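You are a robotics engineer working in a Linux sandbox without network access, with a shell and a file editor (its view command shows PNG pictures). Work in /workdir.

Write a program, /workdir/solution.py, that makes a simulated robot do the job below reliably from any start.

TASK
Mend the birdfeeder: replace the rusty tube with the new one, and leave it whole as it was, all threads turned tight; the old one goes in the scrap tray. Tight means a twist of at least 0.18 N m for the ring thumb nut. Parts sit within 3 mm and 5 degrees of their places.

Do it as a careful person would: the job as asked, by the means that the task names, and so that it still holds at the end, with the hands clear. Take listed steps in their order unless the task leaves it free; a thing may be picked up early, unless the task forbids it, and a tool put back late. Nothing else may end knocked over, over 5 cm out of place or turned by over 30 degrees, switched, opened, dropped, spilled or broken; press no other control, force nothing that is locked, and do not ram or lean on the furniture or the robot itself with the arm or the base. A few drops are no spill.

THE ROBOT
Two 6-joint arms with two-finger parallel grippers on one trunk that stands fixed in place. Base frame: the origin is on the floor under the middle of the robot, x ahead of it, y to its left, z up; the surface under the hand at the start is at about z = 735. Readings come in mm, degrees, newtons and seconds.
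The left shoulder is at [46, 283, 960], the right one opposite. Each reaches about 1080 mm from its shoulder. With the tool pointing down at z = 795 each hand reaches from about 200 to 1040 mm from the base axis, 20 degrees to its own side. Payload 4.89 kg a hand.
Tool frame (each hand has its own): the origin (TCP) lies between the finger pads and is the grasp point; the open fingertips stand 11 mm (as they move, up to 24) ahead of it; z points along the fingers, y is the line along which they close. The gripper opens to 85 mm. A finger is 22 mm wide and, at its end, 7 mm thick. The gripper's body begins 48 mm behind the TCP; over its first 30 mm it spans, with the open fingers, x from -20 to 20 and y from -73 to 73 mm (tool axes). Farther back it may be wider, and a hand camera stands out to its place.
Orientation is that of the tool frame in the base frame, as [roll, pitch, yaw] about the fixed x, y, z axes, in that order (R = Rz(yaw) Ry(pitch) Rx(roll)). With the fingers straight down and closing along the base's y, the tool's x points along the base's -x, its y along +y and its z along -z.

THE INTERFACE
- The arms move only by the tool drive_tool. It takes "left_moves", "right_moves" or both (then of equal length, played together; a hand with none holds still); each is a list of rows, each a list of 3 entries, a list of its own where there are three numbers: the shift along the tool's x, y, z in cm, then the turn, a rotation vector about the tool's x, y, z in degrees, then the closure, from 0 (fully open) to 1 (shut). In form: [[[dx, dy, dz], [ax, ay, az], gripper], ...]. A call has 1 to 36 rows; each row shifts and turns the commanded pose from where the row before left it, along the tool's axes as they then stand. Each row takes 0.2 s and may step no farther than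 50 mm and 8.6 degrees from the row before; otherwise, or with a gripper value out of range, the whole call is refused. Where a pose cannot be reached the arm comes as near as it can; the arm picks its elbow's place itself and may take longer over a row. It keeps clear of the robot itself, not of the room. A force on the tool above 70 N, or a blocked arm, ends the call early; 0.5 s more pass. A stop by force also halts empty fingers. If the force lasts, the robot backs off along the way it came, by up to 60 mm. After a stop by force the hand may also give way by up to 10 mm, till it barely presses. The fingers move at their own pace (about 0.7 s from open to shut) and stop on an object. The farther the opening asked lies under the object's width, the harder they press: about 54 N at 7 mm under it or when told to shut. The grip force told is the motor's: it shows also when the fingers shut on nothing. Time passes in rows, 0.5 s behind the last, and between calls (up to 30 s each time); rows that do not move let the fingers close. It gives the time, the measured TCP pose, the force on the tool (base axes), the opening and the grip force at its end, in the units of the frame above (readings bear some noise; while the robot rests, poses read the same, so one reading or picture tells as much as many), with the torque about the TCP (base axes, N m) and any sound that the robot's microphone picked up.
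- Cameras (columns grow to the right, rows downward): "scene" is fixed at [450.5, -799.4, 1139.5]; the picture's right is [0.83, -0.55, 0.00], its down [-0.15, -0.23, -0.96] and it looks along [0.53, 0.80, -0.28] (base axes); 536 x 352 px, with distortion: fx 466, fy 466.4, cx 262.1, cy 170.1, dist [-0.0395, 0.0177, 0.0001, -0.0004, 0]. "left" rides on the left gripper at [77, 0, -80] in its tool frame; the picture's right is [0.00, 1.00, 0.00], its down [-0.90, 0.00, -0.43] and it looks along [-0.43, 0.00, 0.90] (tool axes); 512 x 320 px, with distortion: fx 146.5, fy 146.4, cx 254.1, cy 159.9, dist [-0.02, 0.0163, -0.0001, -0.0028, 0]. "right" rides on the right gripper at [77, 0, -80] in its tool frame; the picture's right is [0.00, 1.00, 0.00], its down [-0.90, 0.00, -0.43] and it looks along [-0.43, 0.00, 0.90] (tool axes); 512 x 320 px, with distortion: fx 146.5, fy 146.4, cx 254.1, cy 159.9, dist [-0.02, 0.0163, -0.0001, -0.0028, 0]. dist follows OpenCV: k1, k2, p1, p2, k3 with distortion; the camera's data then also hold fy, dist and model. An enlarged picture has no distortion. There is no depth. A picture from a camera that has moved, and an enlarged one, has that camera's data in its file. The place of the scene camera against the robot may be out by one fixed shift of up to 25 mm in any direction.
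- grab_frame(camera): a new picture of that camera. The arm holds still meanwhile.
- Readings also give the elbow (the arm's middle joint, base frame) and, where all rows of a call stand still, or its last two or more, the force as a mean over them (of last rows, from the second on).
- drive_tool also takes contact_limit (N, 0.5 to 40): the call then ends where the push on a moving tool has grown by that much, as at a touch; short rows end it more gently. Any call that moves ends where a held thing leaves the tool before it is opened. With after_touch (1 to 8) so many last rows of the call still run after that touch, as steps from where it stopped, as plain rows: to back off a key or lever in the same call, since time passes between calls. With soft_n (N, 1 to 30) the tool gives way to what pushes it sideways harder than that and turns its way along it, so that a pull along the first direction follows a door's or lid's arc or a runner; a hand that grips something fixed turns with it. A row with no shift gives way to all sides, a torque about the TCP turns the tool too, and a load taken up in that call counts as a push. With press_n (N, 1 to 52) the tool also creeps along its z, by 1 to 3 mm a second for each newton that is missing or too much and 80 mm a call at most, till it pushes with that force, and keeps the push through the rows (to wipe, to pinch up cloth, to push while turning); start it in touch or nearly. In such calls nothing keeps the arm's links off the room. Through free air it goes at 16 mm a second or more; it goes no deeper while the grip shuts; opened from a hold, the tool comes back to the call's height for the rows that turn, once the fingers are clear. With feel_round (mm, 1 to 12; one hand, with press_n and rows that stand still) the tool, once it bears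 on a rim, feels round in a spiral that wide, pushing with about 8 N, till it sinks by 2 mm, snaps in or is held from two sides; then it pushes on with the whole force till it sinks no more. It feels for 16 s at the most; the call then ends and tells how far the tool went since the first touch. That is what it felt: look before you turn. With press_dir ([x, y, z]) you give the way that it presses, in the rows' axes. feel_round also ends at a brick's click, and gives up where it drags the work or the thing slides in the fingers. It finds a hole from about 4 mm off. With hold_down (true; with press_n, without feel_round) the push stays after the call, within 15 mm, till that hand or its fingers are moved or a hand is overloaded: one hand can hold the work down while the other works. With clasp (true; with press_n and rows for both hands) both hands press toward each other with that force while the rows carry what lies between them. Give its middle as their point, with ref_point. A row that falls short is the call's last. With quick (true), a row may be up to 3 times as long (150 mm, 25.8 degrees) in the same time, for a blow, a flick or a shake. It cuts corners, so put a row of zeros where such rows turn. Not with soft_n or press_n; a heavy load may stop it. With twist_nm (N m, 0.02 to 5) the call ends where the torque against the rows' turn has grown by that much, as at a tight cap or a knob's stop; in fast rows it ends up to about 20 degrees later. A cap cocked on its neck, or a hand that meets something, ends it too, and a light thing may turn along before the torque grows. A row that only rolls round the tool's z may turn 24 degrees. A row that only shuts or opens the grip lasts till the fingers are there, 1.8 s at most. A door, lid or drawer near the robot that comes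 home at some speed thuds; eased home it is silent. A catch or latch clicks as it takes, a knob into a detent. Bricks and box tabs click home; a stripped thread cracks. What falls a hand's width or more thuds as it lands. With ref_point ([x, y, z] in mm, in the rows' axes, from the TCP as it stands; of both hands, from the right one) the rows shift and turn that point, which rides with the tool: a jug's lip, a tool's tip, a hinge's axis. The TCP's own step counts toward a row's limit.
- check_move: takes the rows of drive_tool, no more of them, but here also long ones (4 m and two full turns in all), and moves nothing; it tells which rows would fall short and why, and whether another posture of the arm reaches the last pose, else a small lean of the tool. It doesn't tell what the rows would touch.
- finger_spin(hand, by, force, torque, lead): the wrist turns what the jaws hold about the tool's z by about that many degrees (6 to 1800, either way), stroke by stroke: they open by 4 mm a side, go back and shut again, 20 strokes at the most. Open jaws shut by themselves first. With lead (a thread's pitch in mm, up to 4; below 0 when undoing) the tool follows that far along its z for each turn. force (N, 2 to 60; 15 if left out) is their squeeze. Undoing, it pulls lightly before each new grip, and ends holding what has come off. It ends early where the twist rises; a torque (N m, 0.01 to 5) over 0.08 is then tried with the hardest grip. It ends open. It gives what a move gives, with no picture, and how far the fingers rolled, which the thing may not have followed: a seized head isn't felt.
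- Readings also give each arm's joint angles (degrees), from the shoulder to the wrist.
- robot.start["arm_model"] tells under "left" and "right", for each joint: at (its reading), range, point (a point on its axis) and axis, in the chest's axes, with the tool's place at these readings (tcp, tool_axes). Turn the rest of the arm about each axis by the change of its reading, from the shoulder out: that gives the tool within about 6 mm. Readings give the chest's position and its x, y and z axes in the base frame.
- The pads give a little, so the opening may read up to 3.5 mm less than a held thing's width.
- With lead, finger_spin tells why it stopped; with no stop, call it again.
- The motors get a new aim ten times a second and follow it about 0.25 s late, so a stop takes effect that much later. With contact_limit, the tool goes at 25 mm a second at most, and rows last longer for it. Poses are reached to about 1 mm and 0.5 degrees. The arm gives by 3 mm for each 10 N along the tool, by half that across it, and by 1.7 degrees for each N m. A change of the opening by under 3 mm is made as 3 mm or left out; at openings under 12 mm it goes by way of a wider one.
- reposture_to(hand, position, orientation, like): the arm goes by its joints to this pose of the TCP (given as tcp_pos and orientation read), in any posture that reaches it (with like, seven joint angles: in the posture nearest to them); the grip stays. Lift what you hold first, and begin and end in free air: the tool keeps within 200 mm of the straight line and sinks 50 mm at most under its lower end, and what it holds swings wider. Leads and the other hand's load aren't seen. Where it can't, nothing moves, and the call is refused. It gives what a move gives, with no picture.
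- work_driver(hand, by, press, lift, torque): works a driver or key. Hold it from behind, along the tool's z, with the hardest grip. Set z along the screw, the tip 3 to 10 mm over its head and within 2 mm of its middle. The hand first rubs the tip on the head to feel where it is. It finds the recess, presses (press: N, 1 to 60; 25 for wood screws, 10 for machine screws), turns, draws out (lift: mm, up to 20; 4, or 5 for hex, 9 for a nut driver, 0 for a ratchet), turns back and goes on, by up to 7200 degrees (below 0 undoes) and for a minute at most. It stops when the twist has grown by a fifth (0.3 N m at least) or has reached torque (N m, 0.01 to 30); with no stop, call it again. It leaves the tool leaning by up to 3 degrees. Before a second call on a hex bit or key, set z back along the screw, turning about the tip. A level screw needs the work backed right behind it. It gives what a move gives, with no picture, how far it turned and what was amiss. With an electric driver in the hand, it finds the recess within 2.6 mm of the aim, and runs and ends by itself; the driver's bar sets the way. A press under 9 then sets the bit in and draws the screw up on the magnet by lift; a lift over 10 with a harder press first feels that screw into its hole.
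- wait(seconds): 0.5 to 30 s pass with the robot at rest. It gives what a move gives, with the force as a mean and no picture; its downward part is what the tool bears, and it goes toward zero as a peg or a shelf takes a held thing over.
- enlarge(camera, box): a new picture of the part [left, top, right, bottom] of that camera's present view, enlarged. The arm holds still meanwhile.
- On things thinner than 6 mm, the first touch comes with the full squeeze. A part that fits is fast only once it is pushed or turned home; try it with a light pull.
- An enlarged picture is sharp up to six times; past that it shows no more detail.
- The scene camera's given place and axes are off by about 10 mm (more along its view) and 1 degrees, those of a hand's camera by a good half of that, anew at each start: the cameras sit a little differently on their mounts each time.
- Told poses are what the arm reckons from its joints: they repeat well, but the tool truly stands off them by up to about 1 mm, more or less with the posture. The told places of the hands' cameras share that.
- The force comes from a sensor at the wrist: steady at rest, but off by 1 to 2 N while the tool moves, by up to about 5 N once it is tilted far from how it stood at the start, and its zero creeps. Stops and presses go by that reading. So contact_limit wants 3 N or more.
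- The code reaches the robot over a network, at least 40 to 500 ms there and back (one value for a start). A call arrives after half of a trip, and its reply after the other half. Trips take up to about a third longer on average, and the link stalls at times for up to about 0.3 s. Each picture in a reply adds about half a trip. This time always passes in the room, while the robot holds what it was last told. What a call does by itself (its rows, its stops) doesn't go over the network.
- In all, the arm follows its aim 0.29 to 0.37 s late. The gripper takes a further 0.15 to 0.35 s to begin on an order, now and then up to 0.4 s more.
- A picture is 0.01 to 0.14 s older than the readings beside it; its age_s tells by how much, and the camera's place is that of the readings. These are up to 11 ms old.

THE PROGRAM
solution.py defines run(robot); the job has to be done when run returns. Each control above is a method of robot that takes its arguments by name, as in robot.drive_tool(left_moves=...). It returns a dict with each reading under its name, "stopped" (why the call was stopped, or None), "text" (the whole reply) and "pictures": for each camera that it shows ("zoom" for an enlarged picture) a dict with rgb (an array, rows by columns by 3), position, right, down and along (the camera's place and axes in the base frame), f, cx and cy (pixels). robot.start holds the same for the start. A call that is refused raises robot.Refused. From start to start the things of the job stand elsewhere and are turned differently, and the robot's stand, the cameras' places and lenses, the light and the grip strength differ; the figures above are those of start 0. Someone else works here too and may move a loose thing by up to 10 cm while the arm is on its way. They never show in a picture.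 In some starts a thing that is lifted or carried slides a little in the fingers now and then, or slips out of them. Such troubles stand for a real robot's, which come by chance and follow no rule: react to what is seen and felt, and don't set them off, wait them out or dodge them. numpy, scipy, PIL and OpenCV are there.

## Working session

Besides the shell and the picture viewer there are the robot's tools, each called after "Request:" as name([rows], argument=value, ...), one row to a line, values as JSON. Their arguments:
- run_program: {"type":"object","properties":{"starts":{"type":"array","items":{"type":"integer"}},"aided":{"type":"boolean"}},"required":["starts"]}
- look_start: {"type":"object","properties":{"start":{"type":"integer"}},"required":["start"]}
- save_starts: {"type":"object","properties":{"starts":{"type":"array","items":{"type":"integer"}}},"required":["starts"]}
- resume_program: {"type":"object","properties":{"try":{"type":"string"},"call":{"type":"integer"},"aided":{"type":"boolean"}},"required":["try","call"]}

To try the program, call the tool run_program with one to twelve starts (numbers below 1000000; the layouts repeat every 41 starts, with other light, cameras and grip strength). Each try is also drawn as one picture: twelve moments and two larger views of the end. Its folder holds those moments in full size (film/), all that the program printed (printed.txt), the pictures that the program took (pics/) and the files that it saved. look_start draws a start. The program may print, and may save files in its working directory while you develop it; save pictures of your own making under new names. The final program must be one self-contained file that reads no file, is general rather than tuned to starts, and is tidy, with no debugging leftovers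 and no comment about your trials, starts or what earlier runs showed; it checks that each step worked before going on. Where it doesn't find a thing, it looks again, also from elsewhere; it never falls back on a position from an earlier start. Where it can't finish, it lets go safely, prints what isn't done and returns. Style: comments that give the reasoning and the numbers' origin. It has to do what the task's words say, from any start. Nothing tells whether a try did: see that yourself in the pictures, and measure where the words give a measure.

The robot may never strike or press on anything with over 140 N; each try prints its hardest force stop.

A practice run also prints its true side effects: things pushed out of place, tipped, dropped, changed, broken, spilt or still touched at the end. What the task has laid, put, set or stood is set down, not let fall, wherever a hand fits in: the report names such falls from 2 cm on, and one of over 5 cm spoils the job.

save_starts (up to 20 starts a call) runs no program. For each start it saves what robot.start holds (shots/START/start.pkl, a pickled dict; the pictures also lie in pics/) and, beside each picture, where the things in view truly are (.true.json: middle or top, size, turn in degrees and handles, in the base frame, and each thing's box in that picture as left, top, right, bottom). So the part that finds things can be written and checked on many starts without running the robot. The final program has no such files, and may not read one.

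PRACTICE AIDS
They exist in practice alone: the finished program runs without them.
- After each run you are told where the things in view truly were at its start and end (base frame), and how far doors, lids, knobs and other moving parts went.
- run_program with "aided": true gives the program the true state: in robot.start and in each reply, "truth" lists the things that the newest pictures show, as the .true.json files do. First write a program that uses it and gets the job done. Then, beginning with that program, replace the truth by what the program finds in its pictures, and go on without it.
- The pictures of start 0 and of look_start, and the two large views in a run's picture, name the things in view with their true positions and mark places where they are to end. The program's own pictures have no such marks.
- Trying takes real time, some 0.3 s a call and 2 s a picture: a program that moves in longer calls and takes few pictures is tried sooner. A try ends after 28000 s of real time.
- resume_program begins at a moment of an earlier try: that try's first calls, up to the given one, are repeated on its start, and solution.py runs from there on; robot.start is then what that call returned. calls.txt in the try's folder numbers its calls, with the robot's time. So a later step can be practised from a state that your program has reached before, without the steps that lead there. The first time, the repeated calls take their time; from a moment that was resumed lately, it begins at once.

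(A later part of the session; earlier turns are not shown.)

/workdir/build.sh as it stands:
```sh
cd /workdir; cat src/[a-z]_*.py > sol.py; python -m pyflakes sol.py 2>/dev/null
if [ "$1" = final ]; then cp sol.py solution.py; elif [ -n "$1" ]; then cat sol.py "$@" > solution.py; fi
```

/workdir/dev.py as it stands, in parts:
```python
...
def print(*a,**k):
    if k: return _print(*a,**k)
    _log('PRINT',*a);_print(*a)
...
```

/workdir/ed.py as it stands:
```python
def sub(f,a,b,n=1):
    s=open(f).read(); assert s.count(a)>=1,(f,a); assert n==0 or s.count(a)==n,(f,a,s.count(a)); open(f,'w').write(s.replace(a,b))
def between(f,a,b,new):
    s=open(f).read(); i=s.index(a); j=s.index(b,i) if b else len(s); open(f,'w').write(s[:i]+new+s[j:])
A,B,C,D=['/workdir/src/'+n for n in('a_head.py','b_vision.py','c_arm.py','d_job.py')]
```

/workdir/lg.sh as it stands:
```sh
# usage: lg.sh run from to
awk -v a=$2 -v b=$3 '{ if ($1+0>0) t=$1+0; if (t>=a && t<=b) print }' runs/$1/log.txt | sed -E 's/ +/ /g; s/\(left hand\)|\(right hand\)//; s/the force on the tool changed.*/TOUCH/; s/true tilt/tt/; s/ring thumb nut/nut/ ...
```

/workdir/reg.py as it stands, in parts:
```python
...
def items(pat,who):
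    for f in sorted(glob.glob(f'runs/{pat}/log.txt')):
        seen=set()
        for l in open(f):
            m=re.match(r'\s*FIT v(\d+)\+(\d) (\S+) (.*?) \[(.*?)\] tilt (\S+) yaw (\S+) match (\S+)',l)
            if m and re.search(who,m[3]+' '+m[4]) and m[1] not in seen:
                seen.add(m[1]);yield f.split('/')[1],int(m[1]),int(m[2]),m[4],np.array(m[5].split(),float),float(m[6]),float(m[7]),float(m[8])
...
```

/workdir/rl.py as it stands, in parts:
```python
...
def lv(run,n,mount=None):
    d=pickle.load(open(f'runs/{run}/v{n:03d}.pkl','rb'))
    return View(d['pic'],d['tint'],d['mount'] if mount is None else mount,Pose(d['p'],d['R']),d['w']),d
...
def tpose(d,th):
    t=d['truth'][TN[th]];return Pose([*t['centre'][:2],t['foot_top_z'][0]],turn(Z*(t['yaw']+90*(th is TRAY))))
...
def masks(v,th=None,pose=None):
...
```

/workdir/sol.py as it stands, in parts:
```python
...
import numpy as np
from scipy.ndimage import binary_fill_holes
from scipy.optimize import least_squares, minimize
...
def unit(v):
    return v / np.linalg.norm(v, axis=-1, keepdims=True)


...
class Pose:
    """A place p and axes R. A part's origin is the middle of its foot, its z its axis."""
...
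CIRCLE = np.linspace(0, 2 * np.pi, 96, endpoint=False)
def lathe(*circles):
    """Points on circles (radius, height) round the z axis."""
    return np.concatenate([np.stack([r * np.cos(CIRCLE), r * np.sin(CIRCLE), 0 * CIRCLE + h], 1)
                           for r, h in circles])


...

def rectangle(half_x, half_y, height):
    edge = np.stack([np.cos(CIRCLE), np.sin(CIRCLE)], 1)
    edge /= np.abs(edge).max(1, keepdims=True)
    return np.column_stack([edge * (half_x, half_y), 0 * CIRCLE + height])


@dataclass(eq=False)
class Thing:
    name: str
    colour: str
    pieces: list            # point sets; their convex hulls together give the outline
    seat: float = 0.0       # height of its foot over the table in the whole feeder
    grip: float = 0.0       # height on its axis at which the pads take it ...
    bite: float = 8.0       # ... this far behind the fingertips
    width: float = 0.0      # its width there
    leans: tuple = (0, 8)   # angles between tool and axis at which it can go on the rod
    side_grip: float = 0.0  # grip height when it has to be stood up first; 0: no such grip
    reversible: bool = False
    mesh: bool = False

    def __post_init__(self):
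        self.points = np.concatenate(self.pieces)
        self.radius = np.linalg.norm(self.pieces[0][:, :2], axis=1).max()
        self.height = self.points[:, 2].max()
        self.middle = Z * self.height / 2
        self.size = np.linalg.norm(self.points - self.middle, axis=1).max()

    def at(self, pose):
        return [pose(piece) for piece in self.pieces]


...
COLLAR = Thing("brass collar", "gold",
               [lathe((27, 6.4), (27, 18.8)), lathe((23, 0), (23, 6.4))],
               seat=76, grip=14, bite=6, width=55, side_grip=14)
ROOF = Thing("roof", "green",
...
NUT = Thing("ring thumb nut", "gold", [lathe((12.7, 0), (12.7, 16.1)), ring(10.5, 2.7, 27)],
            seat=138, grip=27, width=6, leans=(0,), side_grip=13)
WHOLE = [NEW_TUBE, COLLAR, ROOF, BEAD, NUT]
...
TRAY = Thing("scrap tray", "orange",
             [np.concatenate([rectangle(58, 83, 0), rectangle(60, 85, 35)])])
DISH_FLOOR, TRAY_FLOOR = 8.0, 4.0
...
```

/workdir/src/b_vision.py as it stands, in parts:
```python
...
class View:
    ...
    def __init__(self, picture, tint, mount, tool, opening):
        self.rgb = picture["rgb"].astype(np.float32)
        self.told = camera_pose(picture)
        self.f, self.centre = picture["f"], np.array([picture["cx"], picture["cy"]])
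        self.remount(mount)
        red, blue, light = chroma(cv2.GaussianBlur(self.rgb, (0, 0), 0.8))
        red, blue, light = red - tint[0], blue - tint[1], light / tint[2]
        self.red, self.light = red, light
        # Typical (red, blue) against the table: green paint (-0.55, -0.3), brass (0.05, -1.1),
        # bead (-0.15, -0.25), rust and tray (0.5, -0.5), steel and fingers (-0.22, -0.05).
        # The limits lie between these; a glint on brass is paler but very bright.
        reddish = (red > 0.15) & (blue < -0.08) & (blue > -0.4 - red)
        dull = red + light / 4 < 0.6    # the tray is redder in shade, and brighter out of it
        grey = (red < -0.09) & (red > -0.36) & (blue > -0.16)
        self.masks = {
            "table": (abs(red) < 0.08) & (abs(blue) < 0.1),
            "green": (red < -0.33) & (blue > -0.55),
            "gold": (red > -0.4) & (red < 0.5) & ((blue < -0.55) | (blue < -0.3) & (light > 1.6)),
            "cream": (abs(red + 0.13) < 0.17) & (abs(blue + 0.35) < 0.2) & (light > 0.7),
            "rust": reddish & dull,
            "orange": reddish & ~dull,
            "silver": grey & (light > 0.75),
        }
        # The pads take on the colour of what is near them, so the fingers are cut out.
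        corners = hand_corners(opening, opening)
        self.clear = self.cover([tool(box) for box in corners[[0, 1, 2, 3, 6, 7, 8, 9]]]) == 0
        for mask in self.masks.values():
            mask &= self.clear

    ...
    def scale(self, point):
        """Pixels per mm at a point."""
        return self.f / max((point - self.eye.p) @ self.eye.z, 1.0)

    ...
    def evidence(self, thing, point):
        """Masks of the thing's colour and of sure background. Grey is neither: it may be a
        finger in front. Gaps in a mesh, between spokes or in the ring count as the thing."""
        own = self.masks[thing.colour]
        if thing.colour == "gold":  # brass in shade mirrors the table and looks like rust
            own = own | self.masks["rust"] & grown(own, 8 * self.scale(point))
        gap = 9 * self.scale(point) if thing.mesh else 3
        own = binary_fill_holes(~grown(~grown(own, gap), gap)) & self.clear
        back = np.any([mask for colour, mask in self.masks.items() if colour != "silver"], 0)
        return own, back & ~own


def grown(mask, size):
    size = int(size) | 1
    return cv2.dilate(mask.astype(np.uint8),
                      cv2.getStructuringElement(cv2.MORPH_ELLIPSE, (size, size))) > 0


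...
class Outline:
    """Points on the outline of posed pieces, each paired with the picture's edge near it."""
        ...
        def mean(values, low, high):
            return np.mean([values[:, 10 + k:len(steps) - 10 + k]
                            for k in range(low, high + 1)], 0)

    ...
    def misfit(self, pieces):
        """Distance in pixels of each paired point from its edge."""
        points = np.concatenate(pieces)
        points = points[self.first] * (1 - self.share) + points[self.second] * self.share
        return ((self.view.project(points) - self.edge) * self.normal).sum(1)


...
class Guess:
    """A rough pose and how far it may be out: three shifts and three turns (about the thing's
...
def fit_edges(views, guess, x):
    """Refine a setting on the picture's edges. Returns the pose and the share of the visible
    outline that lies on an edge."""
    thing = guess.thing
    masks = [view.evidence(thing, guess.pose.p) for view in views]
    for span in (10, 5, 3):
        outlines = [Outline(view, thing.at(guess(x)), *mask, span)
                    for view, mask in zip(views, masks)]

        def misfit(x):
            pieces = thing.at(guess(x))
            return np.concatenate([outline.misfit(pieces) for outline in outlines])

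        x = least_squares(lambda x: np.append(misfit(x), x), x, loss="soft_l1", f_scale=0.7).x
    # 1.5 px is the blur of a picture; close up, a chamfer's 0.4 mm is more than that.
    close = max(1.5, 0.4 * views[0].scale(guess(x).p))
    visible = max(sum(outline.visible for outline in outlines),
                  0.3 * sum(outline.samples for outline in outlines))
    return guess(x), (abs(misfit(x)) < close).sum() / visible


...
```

View /workdir/v/b.png

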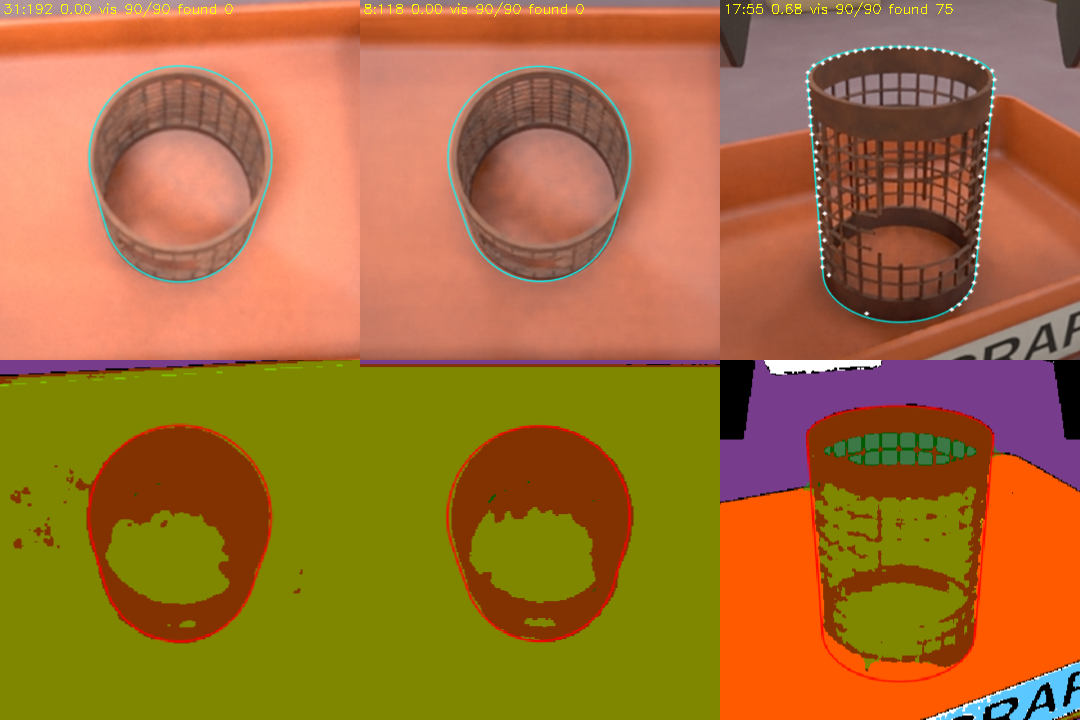

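View /workdir/v/a.png

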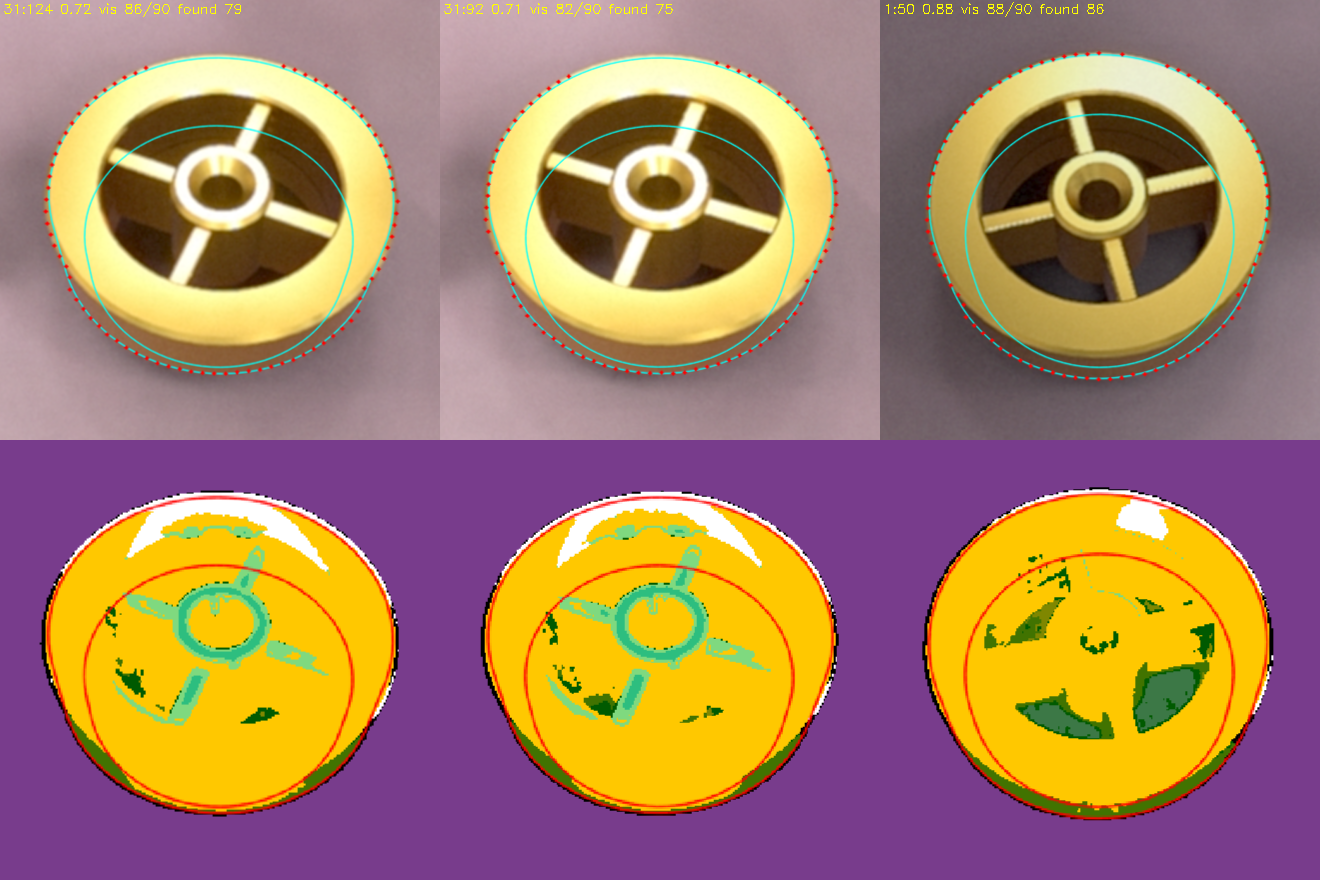

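```bash
cd /workdir; python - <<'E'
from ed import *
sub(B,'''        dull = red + light / 4 < 0.6    # the tray is redder in shade, and brighter out of it
''','''        dull = (red + light / 4 < 0.6) | (light < 0.35)     # the tray is redder or brighter
''')
between(B,'''        own = self.masks[thing.colour]
''','''        back = np.any(''','''        own, scale = self.masks[thing.colour], self.scale(point)
        near = grown(own, 8 * scale)
        for colour in thing.sheen:
            own = own | self.masks[colour] & near
        gap = 9 * scale if thing.mesh else 3
        own = ~grown(~grown(own, gap), gap)
        holes, _ = label(binary_fill_holes(own) & ~own)
        small = np.bincount(holes.ravel()) < (2 * thing.radius * scale) ** 2
        own = (own | (holes > 0) & small[holes]) & self.clear
''')
sub(A,'import binary_fill_holes','import binary_fill_holes, label')
sub(A,'''    mesh: bool = False
''','''    mesh: bool = False
    sheen: tuple = ()       # other colours that it shows: brass is rust in shade, cream in glare
''')
sub(A,'seat=76, grip=14, bite=6, width=55, side_grip=14)','seat=76, grip=14, bite=6, width=55, side_grip=14, sheen=("rust", "cream"))')
sub(A,'seat=138, grip=27, width=6, leans=(0,), side_grip=13)','seat=138, grip=27, width=6, leans=(0,), side_grip=13, sheen=("rust",))')
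E
sh build.sh; cat > shp.py <<'E'
from reg import *
th=COLLAR
mk=lambda g:[lathe((g[0],g[1]),(g[0],g[2]),(g[3],g[5]),(19,19)),lathe((g[4],0),(g[4],g[1]))]
g0=np.array([27.5,6.5,16.5,26.8,23.2,17.5]);sg=np.array([1,1,2,1,1,2.])
g=g0.copy();D=[]
for it in list(items('015*','^(see<|examine).*collar')):
    run,n,k,_,p,tilt,yaw,m0=it
    if tilt>5 or (run.endswith('31') and n>100): continue
    for i in range(k+1):
        v,d=lv(run,n+i);t=tpose(d,th)
        if d['truth']['brass collar']['tilt']>3: continue
        D.append([v,Guess(th,Pose(p),(1,1,.5,0,0,0)),v.evidence(th,p),np.zeros(3)])
print(len(D))
def pl(g,e,x): p=e[1](x);return [p(P) for P in mk(g)]
for L in(5,3,3):
    O=[Outline(e[0],pl(g,e,e[3]),*e[2],L) for e in D]
    for it in range(5):
        for e,o in zip(D,O): e[3]=least_squares(lambda x:np.append(o.misfit(pl(g,e,x)),np.tile(x,3)),e[3],loss='soft_l1').x
        m=np.mean([e[3][2] for e in D],0)
        for e in D: e[3][2]-=m
        r=least_squares(lambda g:np.concatenate([o.misfit(pl(g,e,e[3])) for e,o in zip(D,O)]+[(g-g0)/sg*3]),g,loss='soft_l1');g=r.x
    np.set_printoptions(precision=2);print(g,np.median(abs(r.fun)),np.mean([e[3] for e in D],0))
E
export OMP_NUM_THREADS=1; time python shp.py
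```

```text
86
[27.29  6.97 18.16 26.68 22.29 19.18] 0.3448000823397395 [-0.01 -0.    0.  ]
[27.25  7.25 18.36 26.7  21.9  19.4 ] 0.3209429781384544 [-0.15 -0.   -0.  ]
[27.24  7.4  18.45 26.7  21.72 19.5 ] 0.3296931040848359 [-0.22  0.   -0.  ]
real	0m9.288s
user	0m8.766s
sys	0m0.500s
```

```bash
cd /workdir; python - <<'E'
from ed import *
sub(A,'[lathe((27, 6.4), (27, 18.8)), lathe((23, 0), (23, 6.4))]','[lathe((27.3, 7), (27.3, 18.8)), lathe((22.7, 0), (22.7, 7))]')
sub(B,"close up, a chamfer's 0.4 mm is more than that.","close up, a chamfer's 0.5 mm is more than that.")
sub(B,"max(1.5, 0.4 * views","max(1.5, 0.5 * views")
E
sh build.sh; export OMP_NUM_THREADS=1; time python reg.py '015*' '^see<.*rusty' '^see<.*collar' '^see<.*tray' '^see<.*nut' '^see<.*bead' '^exam.*collar' 2>&1 | tail -20;  python ov.py TRAY 440 3:53 11:69 12:53
```

```text
^see<.*rusty 23 match old [0.25 0.35 0.59] new [0.73 0.78 0.9 ] err old [0.78 2.59 3.81] new [0.97 2.26 2.47]
  worst [('12', 56, np.float64(0.73)), ('5', 78, np.float64(0.77)), ('17', 55, np.float64(0.78)), ('8', 61, np.float64(0.78)), ('10', 66, np.float64(0.79))]
^see<.*collar 65 match old [0.35 0.42 0.82] new [0.47 0.67 0.91] err old [0.94 1.57 2.  ] new [0.97 1.66 1.92]
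  worst [('31', 148, np.float64(0.47)), ('31', 140, np.float64(0.51)), ('31', 116, np.float64(0.54)), ('31', 108, np.float64(0.57)), ('31', 132, np.float64(0.58))]
^see<.*tray 15 match old [0.61 0.63 0.81] new [0.57 0.63 0.78] err old [1.03 2.01 2.77] new [1.1  1.78 3.25]
  worst [('3', 53, np.float64(0.57)), ('11', 69, np.float64(0.6)), ('12', 53, np.float64(0.67)), ('3', 54, np.float64(0.71)), ('11', 70, np.float64(0.73))]
^see<.*nut 105 match old [0.75 0.86 0.92] new [0.82 0.9  0.96] err old [0.64 1.27 1.8 ] new [0.63 1.29 1.83]
  worst [('37', 65, np.float64(0.82)), ('8', 56, np.float64(0.84)), ('1', 62, np.float64(0.85)), ('1', 25, np.float64(0.87)), ('11', 66, np.float64(0.89))]
^see<.*bead 58 match old [0.98 1.   1.  ] new [0.98 1.   1.  ] err old [1.06 1.57 1.9 ] new [1.05 1.58 1.88]
  worst [('10', 61, np.float64(0.98)), ('31', 106, np.float64(0.98)), ('31', 122, np.float64(0.99)), ('0', 87, np.float64(0.99)), ('31', 98, np.float64(0.99))]
^exam.*collar 17 match old [0.42 0.69 0.77] new [0.43 0.71 0.79] err old [1.14 1.71 2.31] new [1.13 1.73 2.58]
  worst [('37', 55, np.float64(0.43)), ('31', 86, np.float64(0.69)), ('31', 77, np.float64(0.73)), ('31', 94, np.float64(0.77)), ('8', 52, np.float64(0.77))]
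real	0m9.349s
user	0m15.774s
sys	0m1.031s
```

View /workdir/v/a.png

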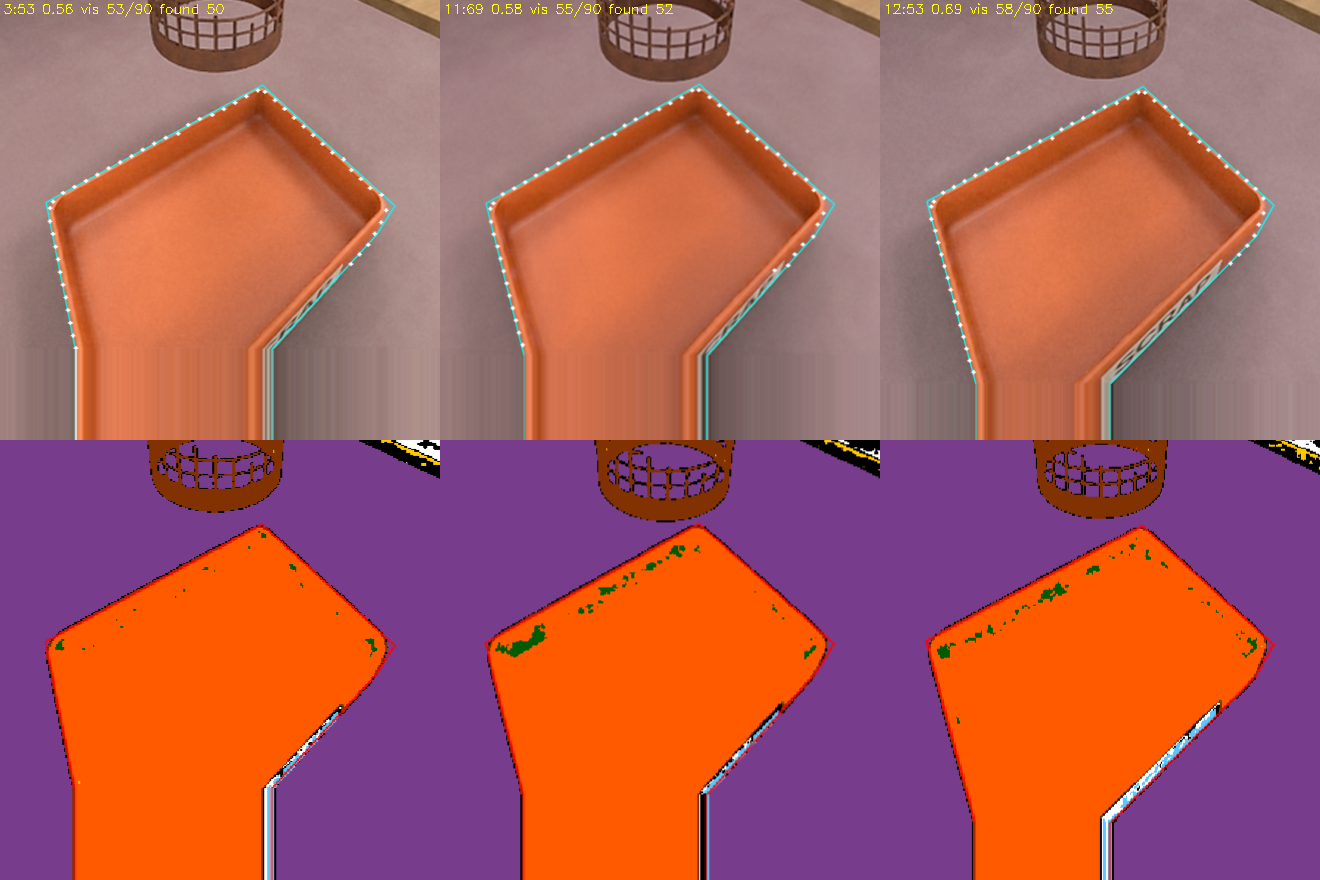

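```bash
cd /workdir; python - <<'E'
from ed import *
between(A,'def rectangle','@dataclass(eq','''def rectangle(half_x, half_y, corner, height):
    """Points round a rectangle with rounded corners."""
    edge = np.stack([np.cos(CIRCLE + 0.01), np.sin(CIRCLE + 0.01)], 1)
    edge = corner * edge + np.sign(edge) * (half_x - corner, half_y - corner)
    return np.column_stack([edge, 0 * CIRCLE + height])


''')
sub(A,'rectangle(58, 83, 0), rectangle(60, 85, 35)','rectangle(58, 83, 8, 0), rectangle(60, 85, 8, 35)')
sub(B,"close up, a chamfer's 0.5 mm is more than that.","close up, chamfers and glare shift an edge by 0.75 mm.")
sub(B,"max(1.5, 0.5 * views","max(1.5, 0.75 * views")
E
sh build.sh; cat > shp.py <<'E'
from reg import *
th=TRAY
mk=lambda g:[np.concatenate([rectangle(g[0]-g[3],g[1]-g[3],g[2],0),rectangle(g[0],g[1],g[2],g[4])])]
g0=np.array([60,85,8,2,35.]);sg=np.array([2,2,4,2,1.])
g=g0.copy();D=[]
for it in list(items('01[35]*','^(see<|survey).*tray')):
    run,n,k,_,p,tilt,yaw,m0=it
    if m0<0.5: continue
    v,d=lv(run,n)
    if not np.any(d['mount']): continue
    t=tpose(d,th)
    D.append([v,Guess(th,t,(1,1,0,0,0,.5)),v.evidence(th,p),np.zeros(3)])
for run,n,k,_,p,tilt,yaw,m0 in items('015*','^see<still'):
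    v,d=lv(run,n);t=tpose(d,th);D.append([v,Guess(th,t,(1,1,0,0,0,.5)),v.evidence(th,p),np.zeros(3)])
print(len(D))
def pl(g,e,x): p=e[1](x);return [p(P) for P in mk(g)]
for L in(6,3,3):
    O=[Outline(e[0],pl(g,e,e[3]),*e[2],L) for e in D]
    for it in range(5):
        for e,o in zip(D,O): e[3]=least_squares(lambda x:np.append(o.misfit(pl(g,e,x)),np.tile(x,3)),e[3],loss='soft_l1').x
        r=least_squares(lambda g:np.concatenate([o.misfit(pl(g,e,e[3])) for e,o in zip(D,O)]+[(g-g0)/sg*3]),g,loss='soft_l1');g=r.x
    np.set_printoptions(precision=2);print(g,np.median(abs(r.fun)),np.mean([e[3] for e in D],0))
E
export OMP_NUM_THREADS=1; time python shp.py
```

```text
28
[60.47 85.2  10.99  2.21 33.61] 0.2743158209036224 [-0.3   0.01 -0.01]
[60.53 85.29 10.86  1.9  33.26] 0.2860023628110473 [-0.12  0.01  0.01]
[60.56 85.34 10.84  1.82 33.1 ] 0.3011385387638523 [-0.04 -0.01  0.  ]
real	0m2.753s
user	0m2.537s
sys	0m0.199s
```

```bash
cd /workdir; python - <<'E'
from ed import *
between(A,'def rectangle','@dataclass(eq','''def rectangle(half_x, half_y, corner, height):
    """Points all round a rectangle with rounded corners."""
    edge = np.stack([np.cos(CIRCLE), np.sin(CIRCLE)], 1)
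    edge *= (half_x, half_y) / np.abs(edge).max(1, keepdims=True)
    limit = np.array([half_x, half_y]) - corner
    inner = np.clip(edge, -limit, limit)
    return np.column_stack([inner + corner * unit(edge - inner), 0 * CIRCLE + height])


''')
sub(A,'rectangle(58, 83, 8, 0), rectangle(60, 85, 8, 35)','rectangle(58.7, 83.5, 10, 0), rectangle(60.5, 85.3, 10, 33.5)')
E
sh build.sh; export OMP_NUM_THREADS=1; time python reg.py '015*' '^see<.*rusty' '^see<.*collar' '^see<.*tray' '^see<.*nut' '^see_dish'  '^exam.*collar' 2>&1 | tail -20; sh lg.sh 015_start5 440 600 | grep -v "^ *[0-9.]* [lr] \(move\|settle\|travel\|rise\)"
```

```text
^see<.*rusty 23 match old [0.25 0.35 0.59] new [0.78 0.82 0.91] err old [0.78 2.59 3.81] new [0.97 2.26 2.47]
  worst [('12', 56, np.float64(0.78)), ('10', 66, np.float64(0.82)), ('12', 103, np.float64(0.82)), ('8', 61, np.float64(0.82)), ('17', 55, np.float64(0.83))]
^see<.*collar 65 match old [0.35 0.42 0.82] new [0.66 0.88 0.96] err old [0.94 1.57 2.  ] new [0.97 1.67 1.98]
  worst [('31', 140, np.float64(0.66)), ('31', 148, np.float64(0.69)), ('25', 73, np.float64(0.82)), ('0', 71, np.float64(0.82)), ('1', 77, np.float64(0.84))]
^see<.*tray 15 match old [0.61 0.63 0.81] new [0.81 0.85 0.91] err old [1.03 2.01 2.77] new [0.9  1.52 2.43]
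  worst [('3', 53, np.float64(0.81)), ('11', 69, np.float64(0.85)), ('3', 54, np.float64(0.86)), ('8', 59, np.float64(0.87)), ('31', 60, np.float64(0.87))]
^see<.*nut 105 match old [0.75 0.86 0.92] new [0.82 0.93 0.98] err old [0.64 1.27 1.8 ] new [0.63 1.3  1.82]
  worst [('37', 65, np.float64(0.82)), ('8', 56, np.float64(0.84)), ('1', 62, np.float64(0.85)), ('11', 66, np.float64(0.89)), ('37', 29, np.float64(0.89))]
^see_dish 449 match old [0.52 0.63 0.66] new [0.52 0.63 0.66] err old [0.76 2.01 2.75] new [0.75 2.01 2.74]
  worst [('10', 109, np.float64(0.52)), ('31', 189, np.float64(0.52)), ('10', 86, np.float64(0.52)), ('0', 81, np.float64(0.53)), ('31', 165, np.float64(0.55))]
^exam.*collar 17 match old [0.42 0.69 0.77] new [0.44 0.79 0.85] err old [1.14 1.71 2.31] new [1.13 1.73 2.58]
  worst [('37', 55, np.float64(0.44)), ('31', 86, np.float64(0.76)), ('31', 77, np.float64(0.8)), ('8', 52, np.float64(0.8)), ('31', 142, np.float64(0.82))]
 FIT v109+0 see<take nut [723.9 90.3 746.7] tilt 90.7 yaw 95 match 0.98 err [-0.1 -0.1 -1.5] tt 90 yaw 94.0
 FIT v110+0 see<take nut [725. 90.3 746.7] tilt 90.7 yaw 95 match 0.69 err [0.9 -0.2 -1.5] tt 90 yaw 94.0
 445.7 l probe<take n7 [703.3 88.5 761.2] [-179.7 35.4 -175.7] F [0.4 -0.7 0. ] Mz 0.07 w 47.2 0.0 j 21.4 
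 FIT v111+0 see<take nut [725.4 90. 746.7] tilt 90.7 yaw 95 match 0.52 err [1.3 -0.5 -1.5] tt 90 yaw 94.0
 447.7 l close<take n1 [703.3 88.5 761.3] [-179.7 35.5 -175.7] F [1.3 -0.9 0.1] Mz 0.09 w 25.6 40.7 j 21.3 
 458.4 l open<release<move n1 [631.4 164.3 837.4] [-179.7 -55.1 -81.2] F [0.7 1.7 -0.6] Mz -0.11 w 47.2 0.0 j 92.0 
PRINT Trying again: the nut slipped from the fingers.
 FIT v113+3 examine<find<recover nut [565.7 59. 735. ] tilt 0.0 yaw 8 match 0.17 err [6.7 8. 10.1] tt 112 yaw 163.0
 FIT v113+3 examine<find<recover nut [569.5 69.3 747.7] tilt 90.0 yaw -31 match 0.34 err [0.1 1.1 2.7] tt 112 yaw 163.0
 FIT v113+3 examine<find<recover nut [566.8 68. 751.9] tilt 111.1 yaw -17 match 0.91 err [0.4 -0.2 -0.4] tt 112 yaw 163.0
 FIT v117+0 see<take nut [565.8 67.9 751.9] tilt 111.1 yaw -16 match 0.97 err [-0.5 -0.4 -0.4] tt 112 yaw 163.0
 FIT v118+0 see<take nut [566.7 68.5 751.9] tilt 111.1 yaw -18 match 0.77 err [0. 0.4 -0.4] tt 112 yaw 163.0
 482.7 l probe<take n6 [557.9 49.6 761.7] [-180. 36.1 -114.5] F [-0.2 -2.1 0.1] Mz 0.03 w 47.2 0.0 j 105.5 
 FIT v119+0 see<take nut [566.3 67.9 751.9] tilt 111.1 yaw -18 match 0.59 err [-0.4 -0.2 -0.4] tt 112 yaw 163.0
PRINT Trying again: the nut is not where it was.
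 FIT v121+3 examine<find<recover nut [565.5 58.2 735. ] tilt 0.0 yaw -4 match 0.19 err [6.5 7.2 10.1] tt 112 yaw 163.0
 FIT v121+3 examine<find<recover nut [570. 69.6 747.7] tilt 90.0 yaw -33 match 0.33 err [0.1 1.7 2.7] tt 112 yaw 163.0
 FIT v121+3 examine<find<recover nut [566.4 67.7 752.1] tilt 112.2 yaw -16 match 0.89 err [0.3 -0.5 -0.5] tt 112 yaw 163.0
 FIT v125+0 see<take nut [566.8 66.3 752.1] tilt 112.2 yaw -16 match 0.98 err [0.7 -2. -0.5] tt 112 yaw 163.0
 FIT v126+0 see<take nut [566.7 66.9 752.1] tilt 112.2 yaw -17 match 0.84 err [0.4 -1.2 -0.5] tt 112 yaw 163.0
 508.6 r probe<take n6 [558.4 47.1 761.6] [-180. 37.3 -113.1] F [-1.4 -0.7 2.6] Mz -0.09 w 47.2 0.1 j -37.5 
 FIT v127+0 see<take nut [567. 67.1 752.1] tilt 112.2 yaw -17 match 0.61 err [0.7 -1. -0.5] tt 112 yaw 163.0
PRINT Trying again: the nut is not where it was.
 FIT v129+3 examine<find<recover nut [565.1 58.9 735. ] tilt 0.0 yaw -5 match 0.17 err [6.1 7.9 10.1] tt 112 yaw 163.0
 FIT v129+3 examine<find<recover nut [569.3 69.3 747.7] tilt 90.0 yaw -30 match 0.32 err [0.3 0.9 2.7] tt 112 yaw 163.0
 FIT v129+3 examine<find<recover nut [566.7 68. 752. ] tilt 111.0 yaw -17 match 0.89 err [0.3 -0.2 -0.2] tt 112 yaw 163.0
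 FIT v133+0 see<take nut [565.9 67.7 752. ] tilt 111.0 yaw -17 match 0.93 err [-0.4 -0.6 -0.2] tt 112 yaw 163.0
 FIT v134+0 see<take nut [565.9 67.8 752. ] tilt 111.0 yaw -17 match 0.89 err [-0.7 -0.4 -0.2] tt 112 yaw 163.0
 535.6 l probe<take n6 [556.9 47.9 761.7] [180. 36.1 -113.7] F [0.3 -2.1 0.7] Mz 0.06 w 47.2 0.0 j 106.6 
 FIT v135+0 see<take nut [566.2 67.4 752. ] tilt 111.0 yaw -18 match 0.62 err [-0.5 -0.7 -0.2] tt 112 yaw 163.0
PRINT Trying again: the nut is not where it was.
 FIT v137+3 examine<find<recover nut [565.5 58.6 735. ] tilt 0.0 yaw -5 match 0.18 err [6.5 7.6 10.1] tt 112 yaw 163.0
 FIT v137+3 examine<find<recover nut [569.6 69.4 747.7] tilt 90.0 yaw -31 match 0.35 err [0.2 1.2 2.7] tt 112 yaw 163.0
 FIT v137+3 examine<find<recover nut [566.5 67.6 752. ] tilt 112.9 yaw -15 match 0.89 err [0.6 -0.6 -0.8] tt 112 yaw 163.0
 FIT v141+0 see<take nut [566.8 66.4 752. ] tilt 112.9 yaw -16 match 0.96 err [0.8 -1.8 -0.8] tt 112 yaw 163.0
 FIT v142+0 see<take nut [566.9 66.7 752. ] tilt 112.9 yaw -17 match 0.84 err [0.6 -1.3 -0.8] tt 112 yaw 163.0
 560.0 r probe<take n6 [559.4 46.5 761.3] [-180. 37.7 -113.2] F [-0.9 -1.3 2.1] Mz -0.02 w 47.2 0.0 j -37.4 
 FIT v143+0 see<take nut [567.2 67.2 752. ] tilt 112.9 yaw -17 match 0.61 err [0.8 -0.8 -0.8] tt 112 yaw 163.0
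PRINT Trying again: the nut is not where it was.
 FIT v145+3 examine<find<recover nut [565.2 58.6 735. ] tilt 0.0 yaw -1 match 0.18 err [6.2 7.6 10.1] tt 112 yaw 163.0
 FIT v145+3 examine<find<recover nut [569.7 69.1 747.7] tilt 90.0 yaw -31 match 0.32 err [0.2 0.9 2.7] tt 112 yaw 163.0
 FIT v145+3 examine<find<recover nut [566.8 67.9 752.1] tilt 111.2 yaw -17 match 0.90 err [0.5 -0.3 -0.2] tt 112 yaw 163.0
 FIT v149+0 see<take nut [565.6 67.6 752.1] tilt 111.2 yaw -17 match 0.95 err [-0.7 -0.6 -0.2] tt 112 yaw 163.0
 FIT v150+0 see<take nut [566. 67.6 752.1] tilt 111.2 yaw -17 match 0.90 err [-0.5 -0.6 -0.2] tt 112 yaw 163.0
 588.5 l probe<take n6 [557.2 48.3 762.1] [-180. 36.2 -113.4] F [-0.7 -2.5 0.3] Mz 0.0 w 47.2 0.0 j 107.0 
 FIT v151+0 see<take nut [566.4 67.7 752.1] tilt 111.2 yaw -18 match 0.69 err [-0.2 -0.4 -0.2] tt 112 yaw 163.0
 590.0 l close<take n1 [557.2 48.2 762.2] [-180. 36.2 -113.4] F [-0.3 -2.7 0.6] Mz 0.04 w 26.0 40.7 j 107.0 
 FIT v152+0 see_load<set_down<park nut [633.8 149.9 821.1] tilt 19.9 yaw -9 match 0.91 err [-0.3 0.1 1. ] tt 20 yaw 173.0
 FIT v152+0 see_load<set_down<park nut [633.8 149.9 822.1] tilt 18.8 yaw -9 match 0.91 err [-0.4 0.5 2.1] tt 20 yaw 173.0
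real	0m17.007s
user	0m29.649s
sys	0m1.976s
```

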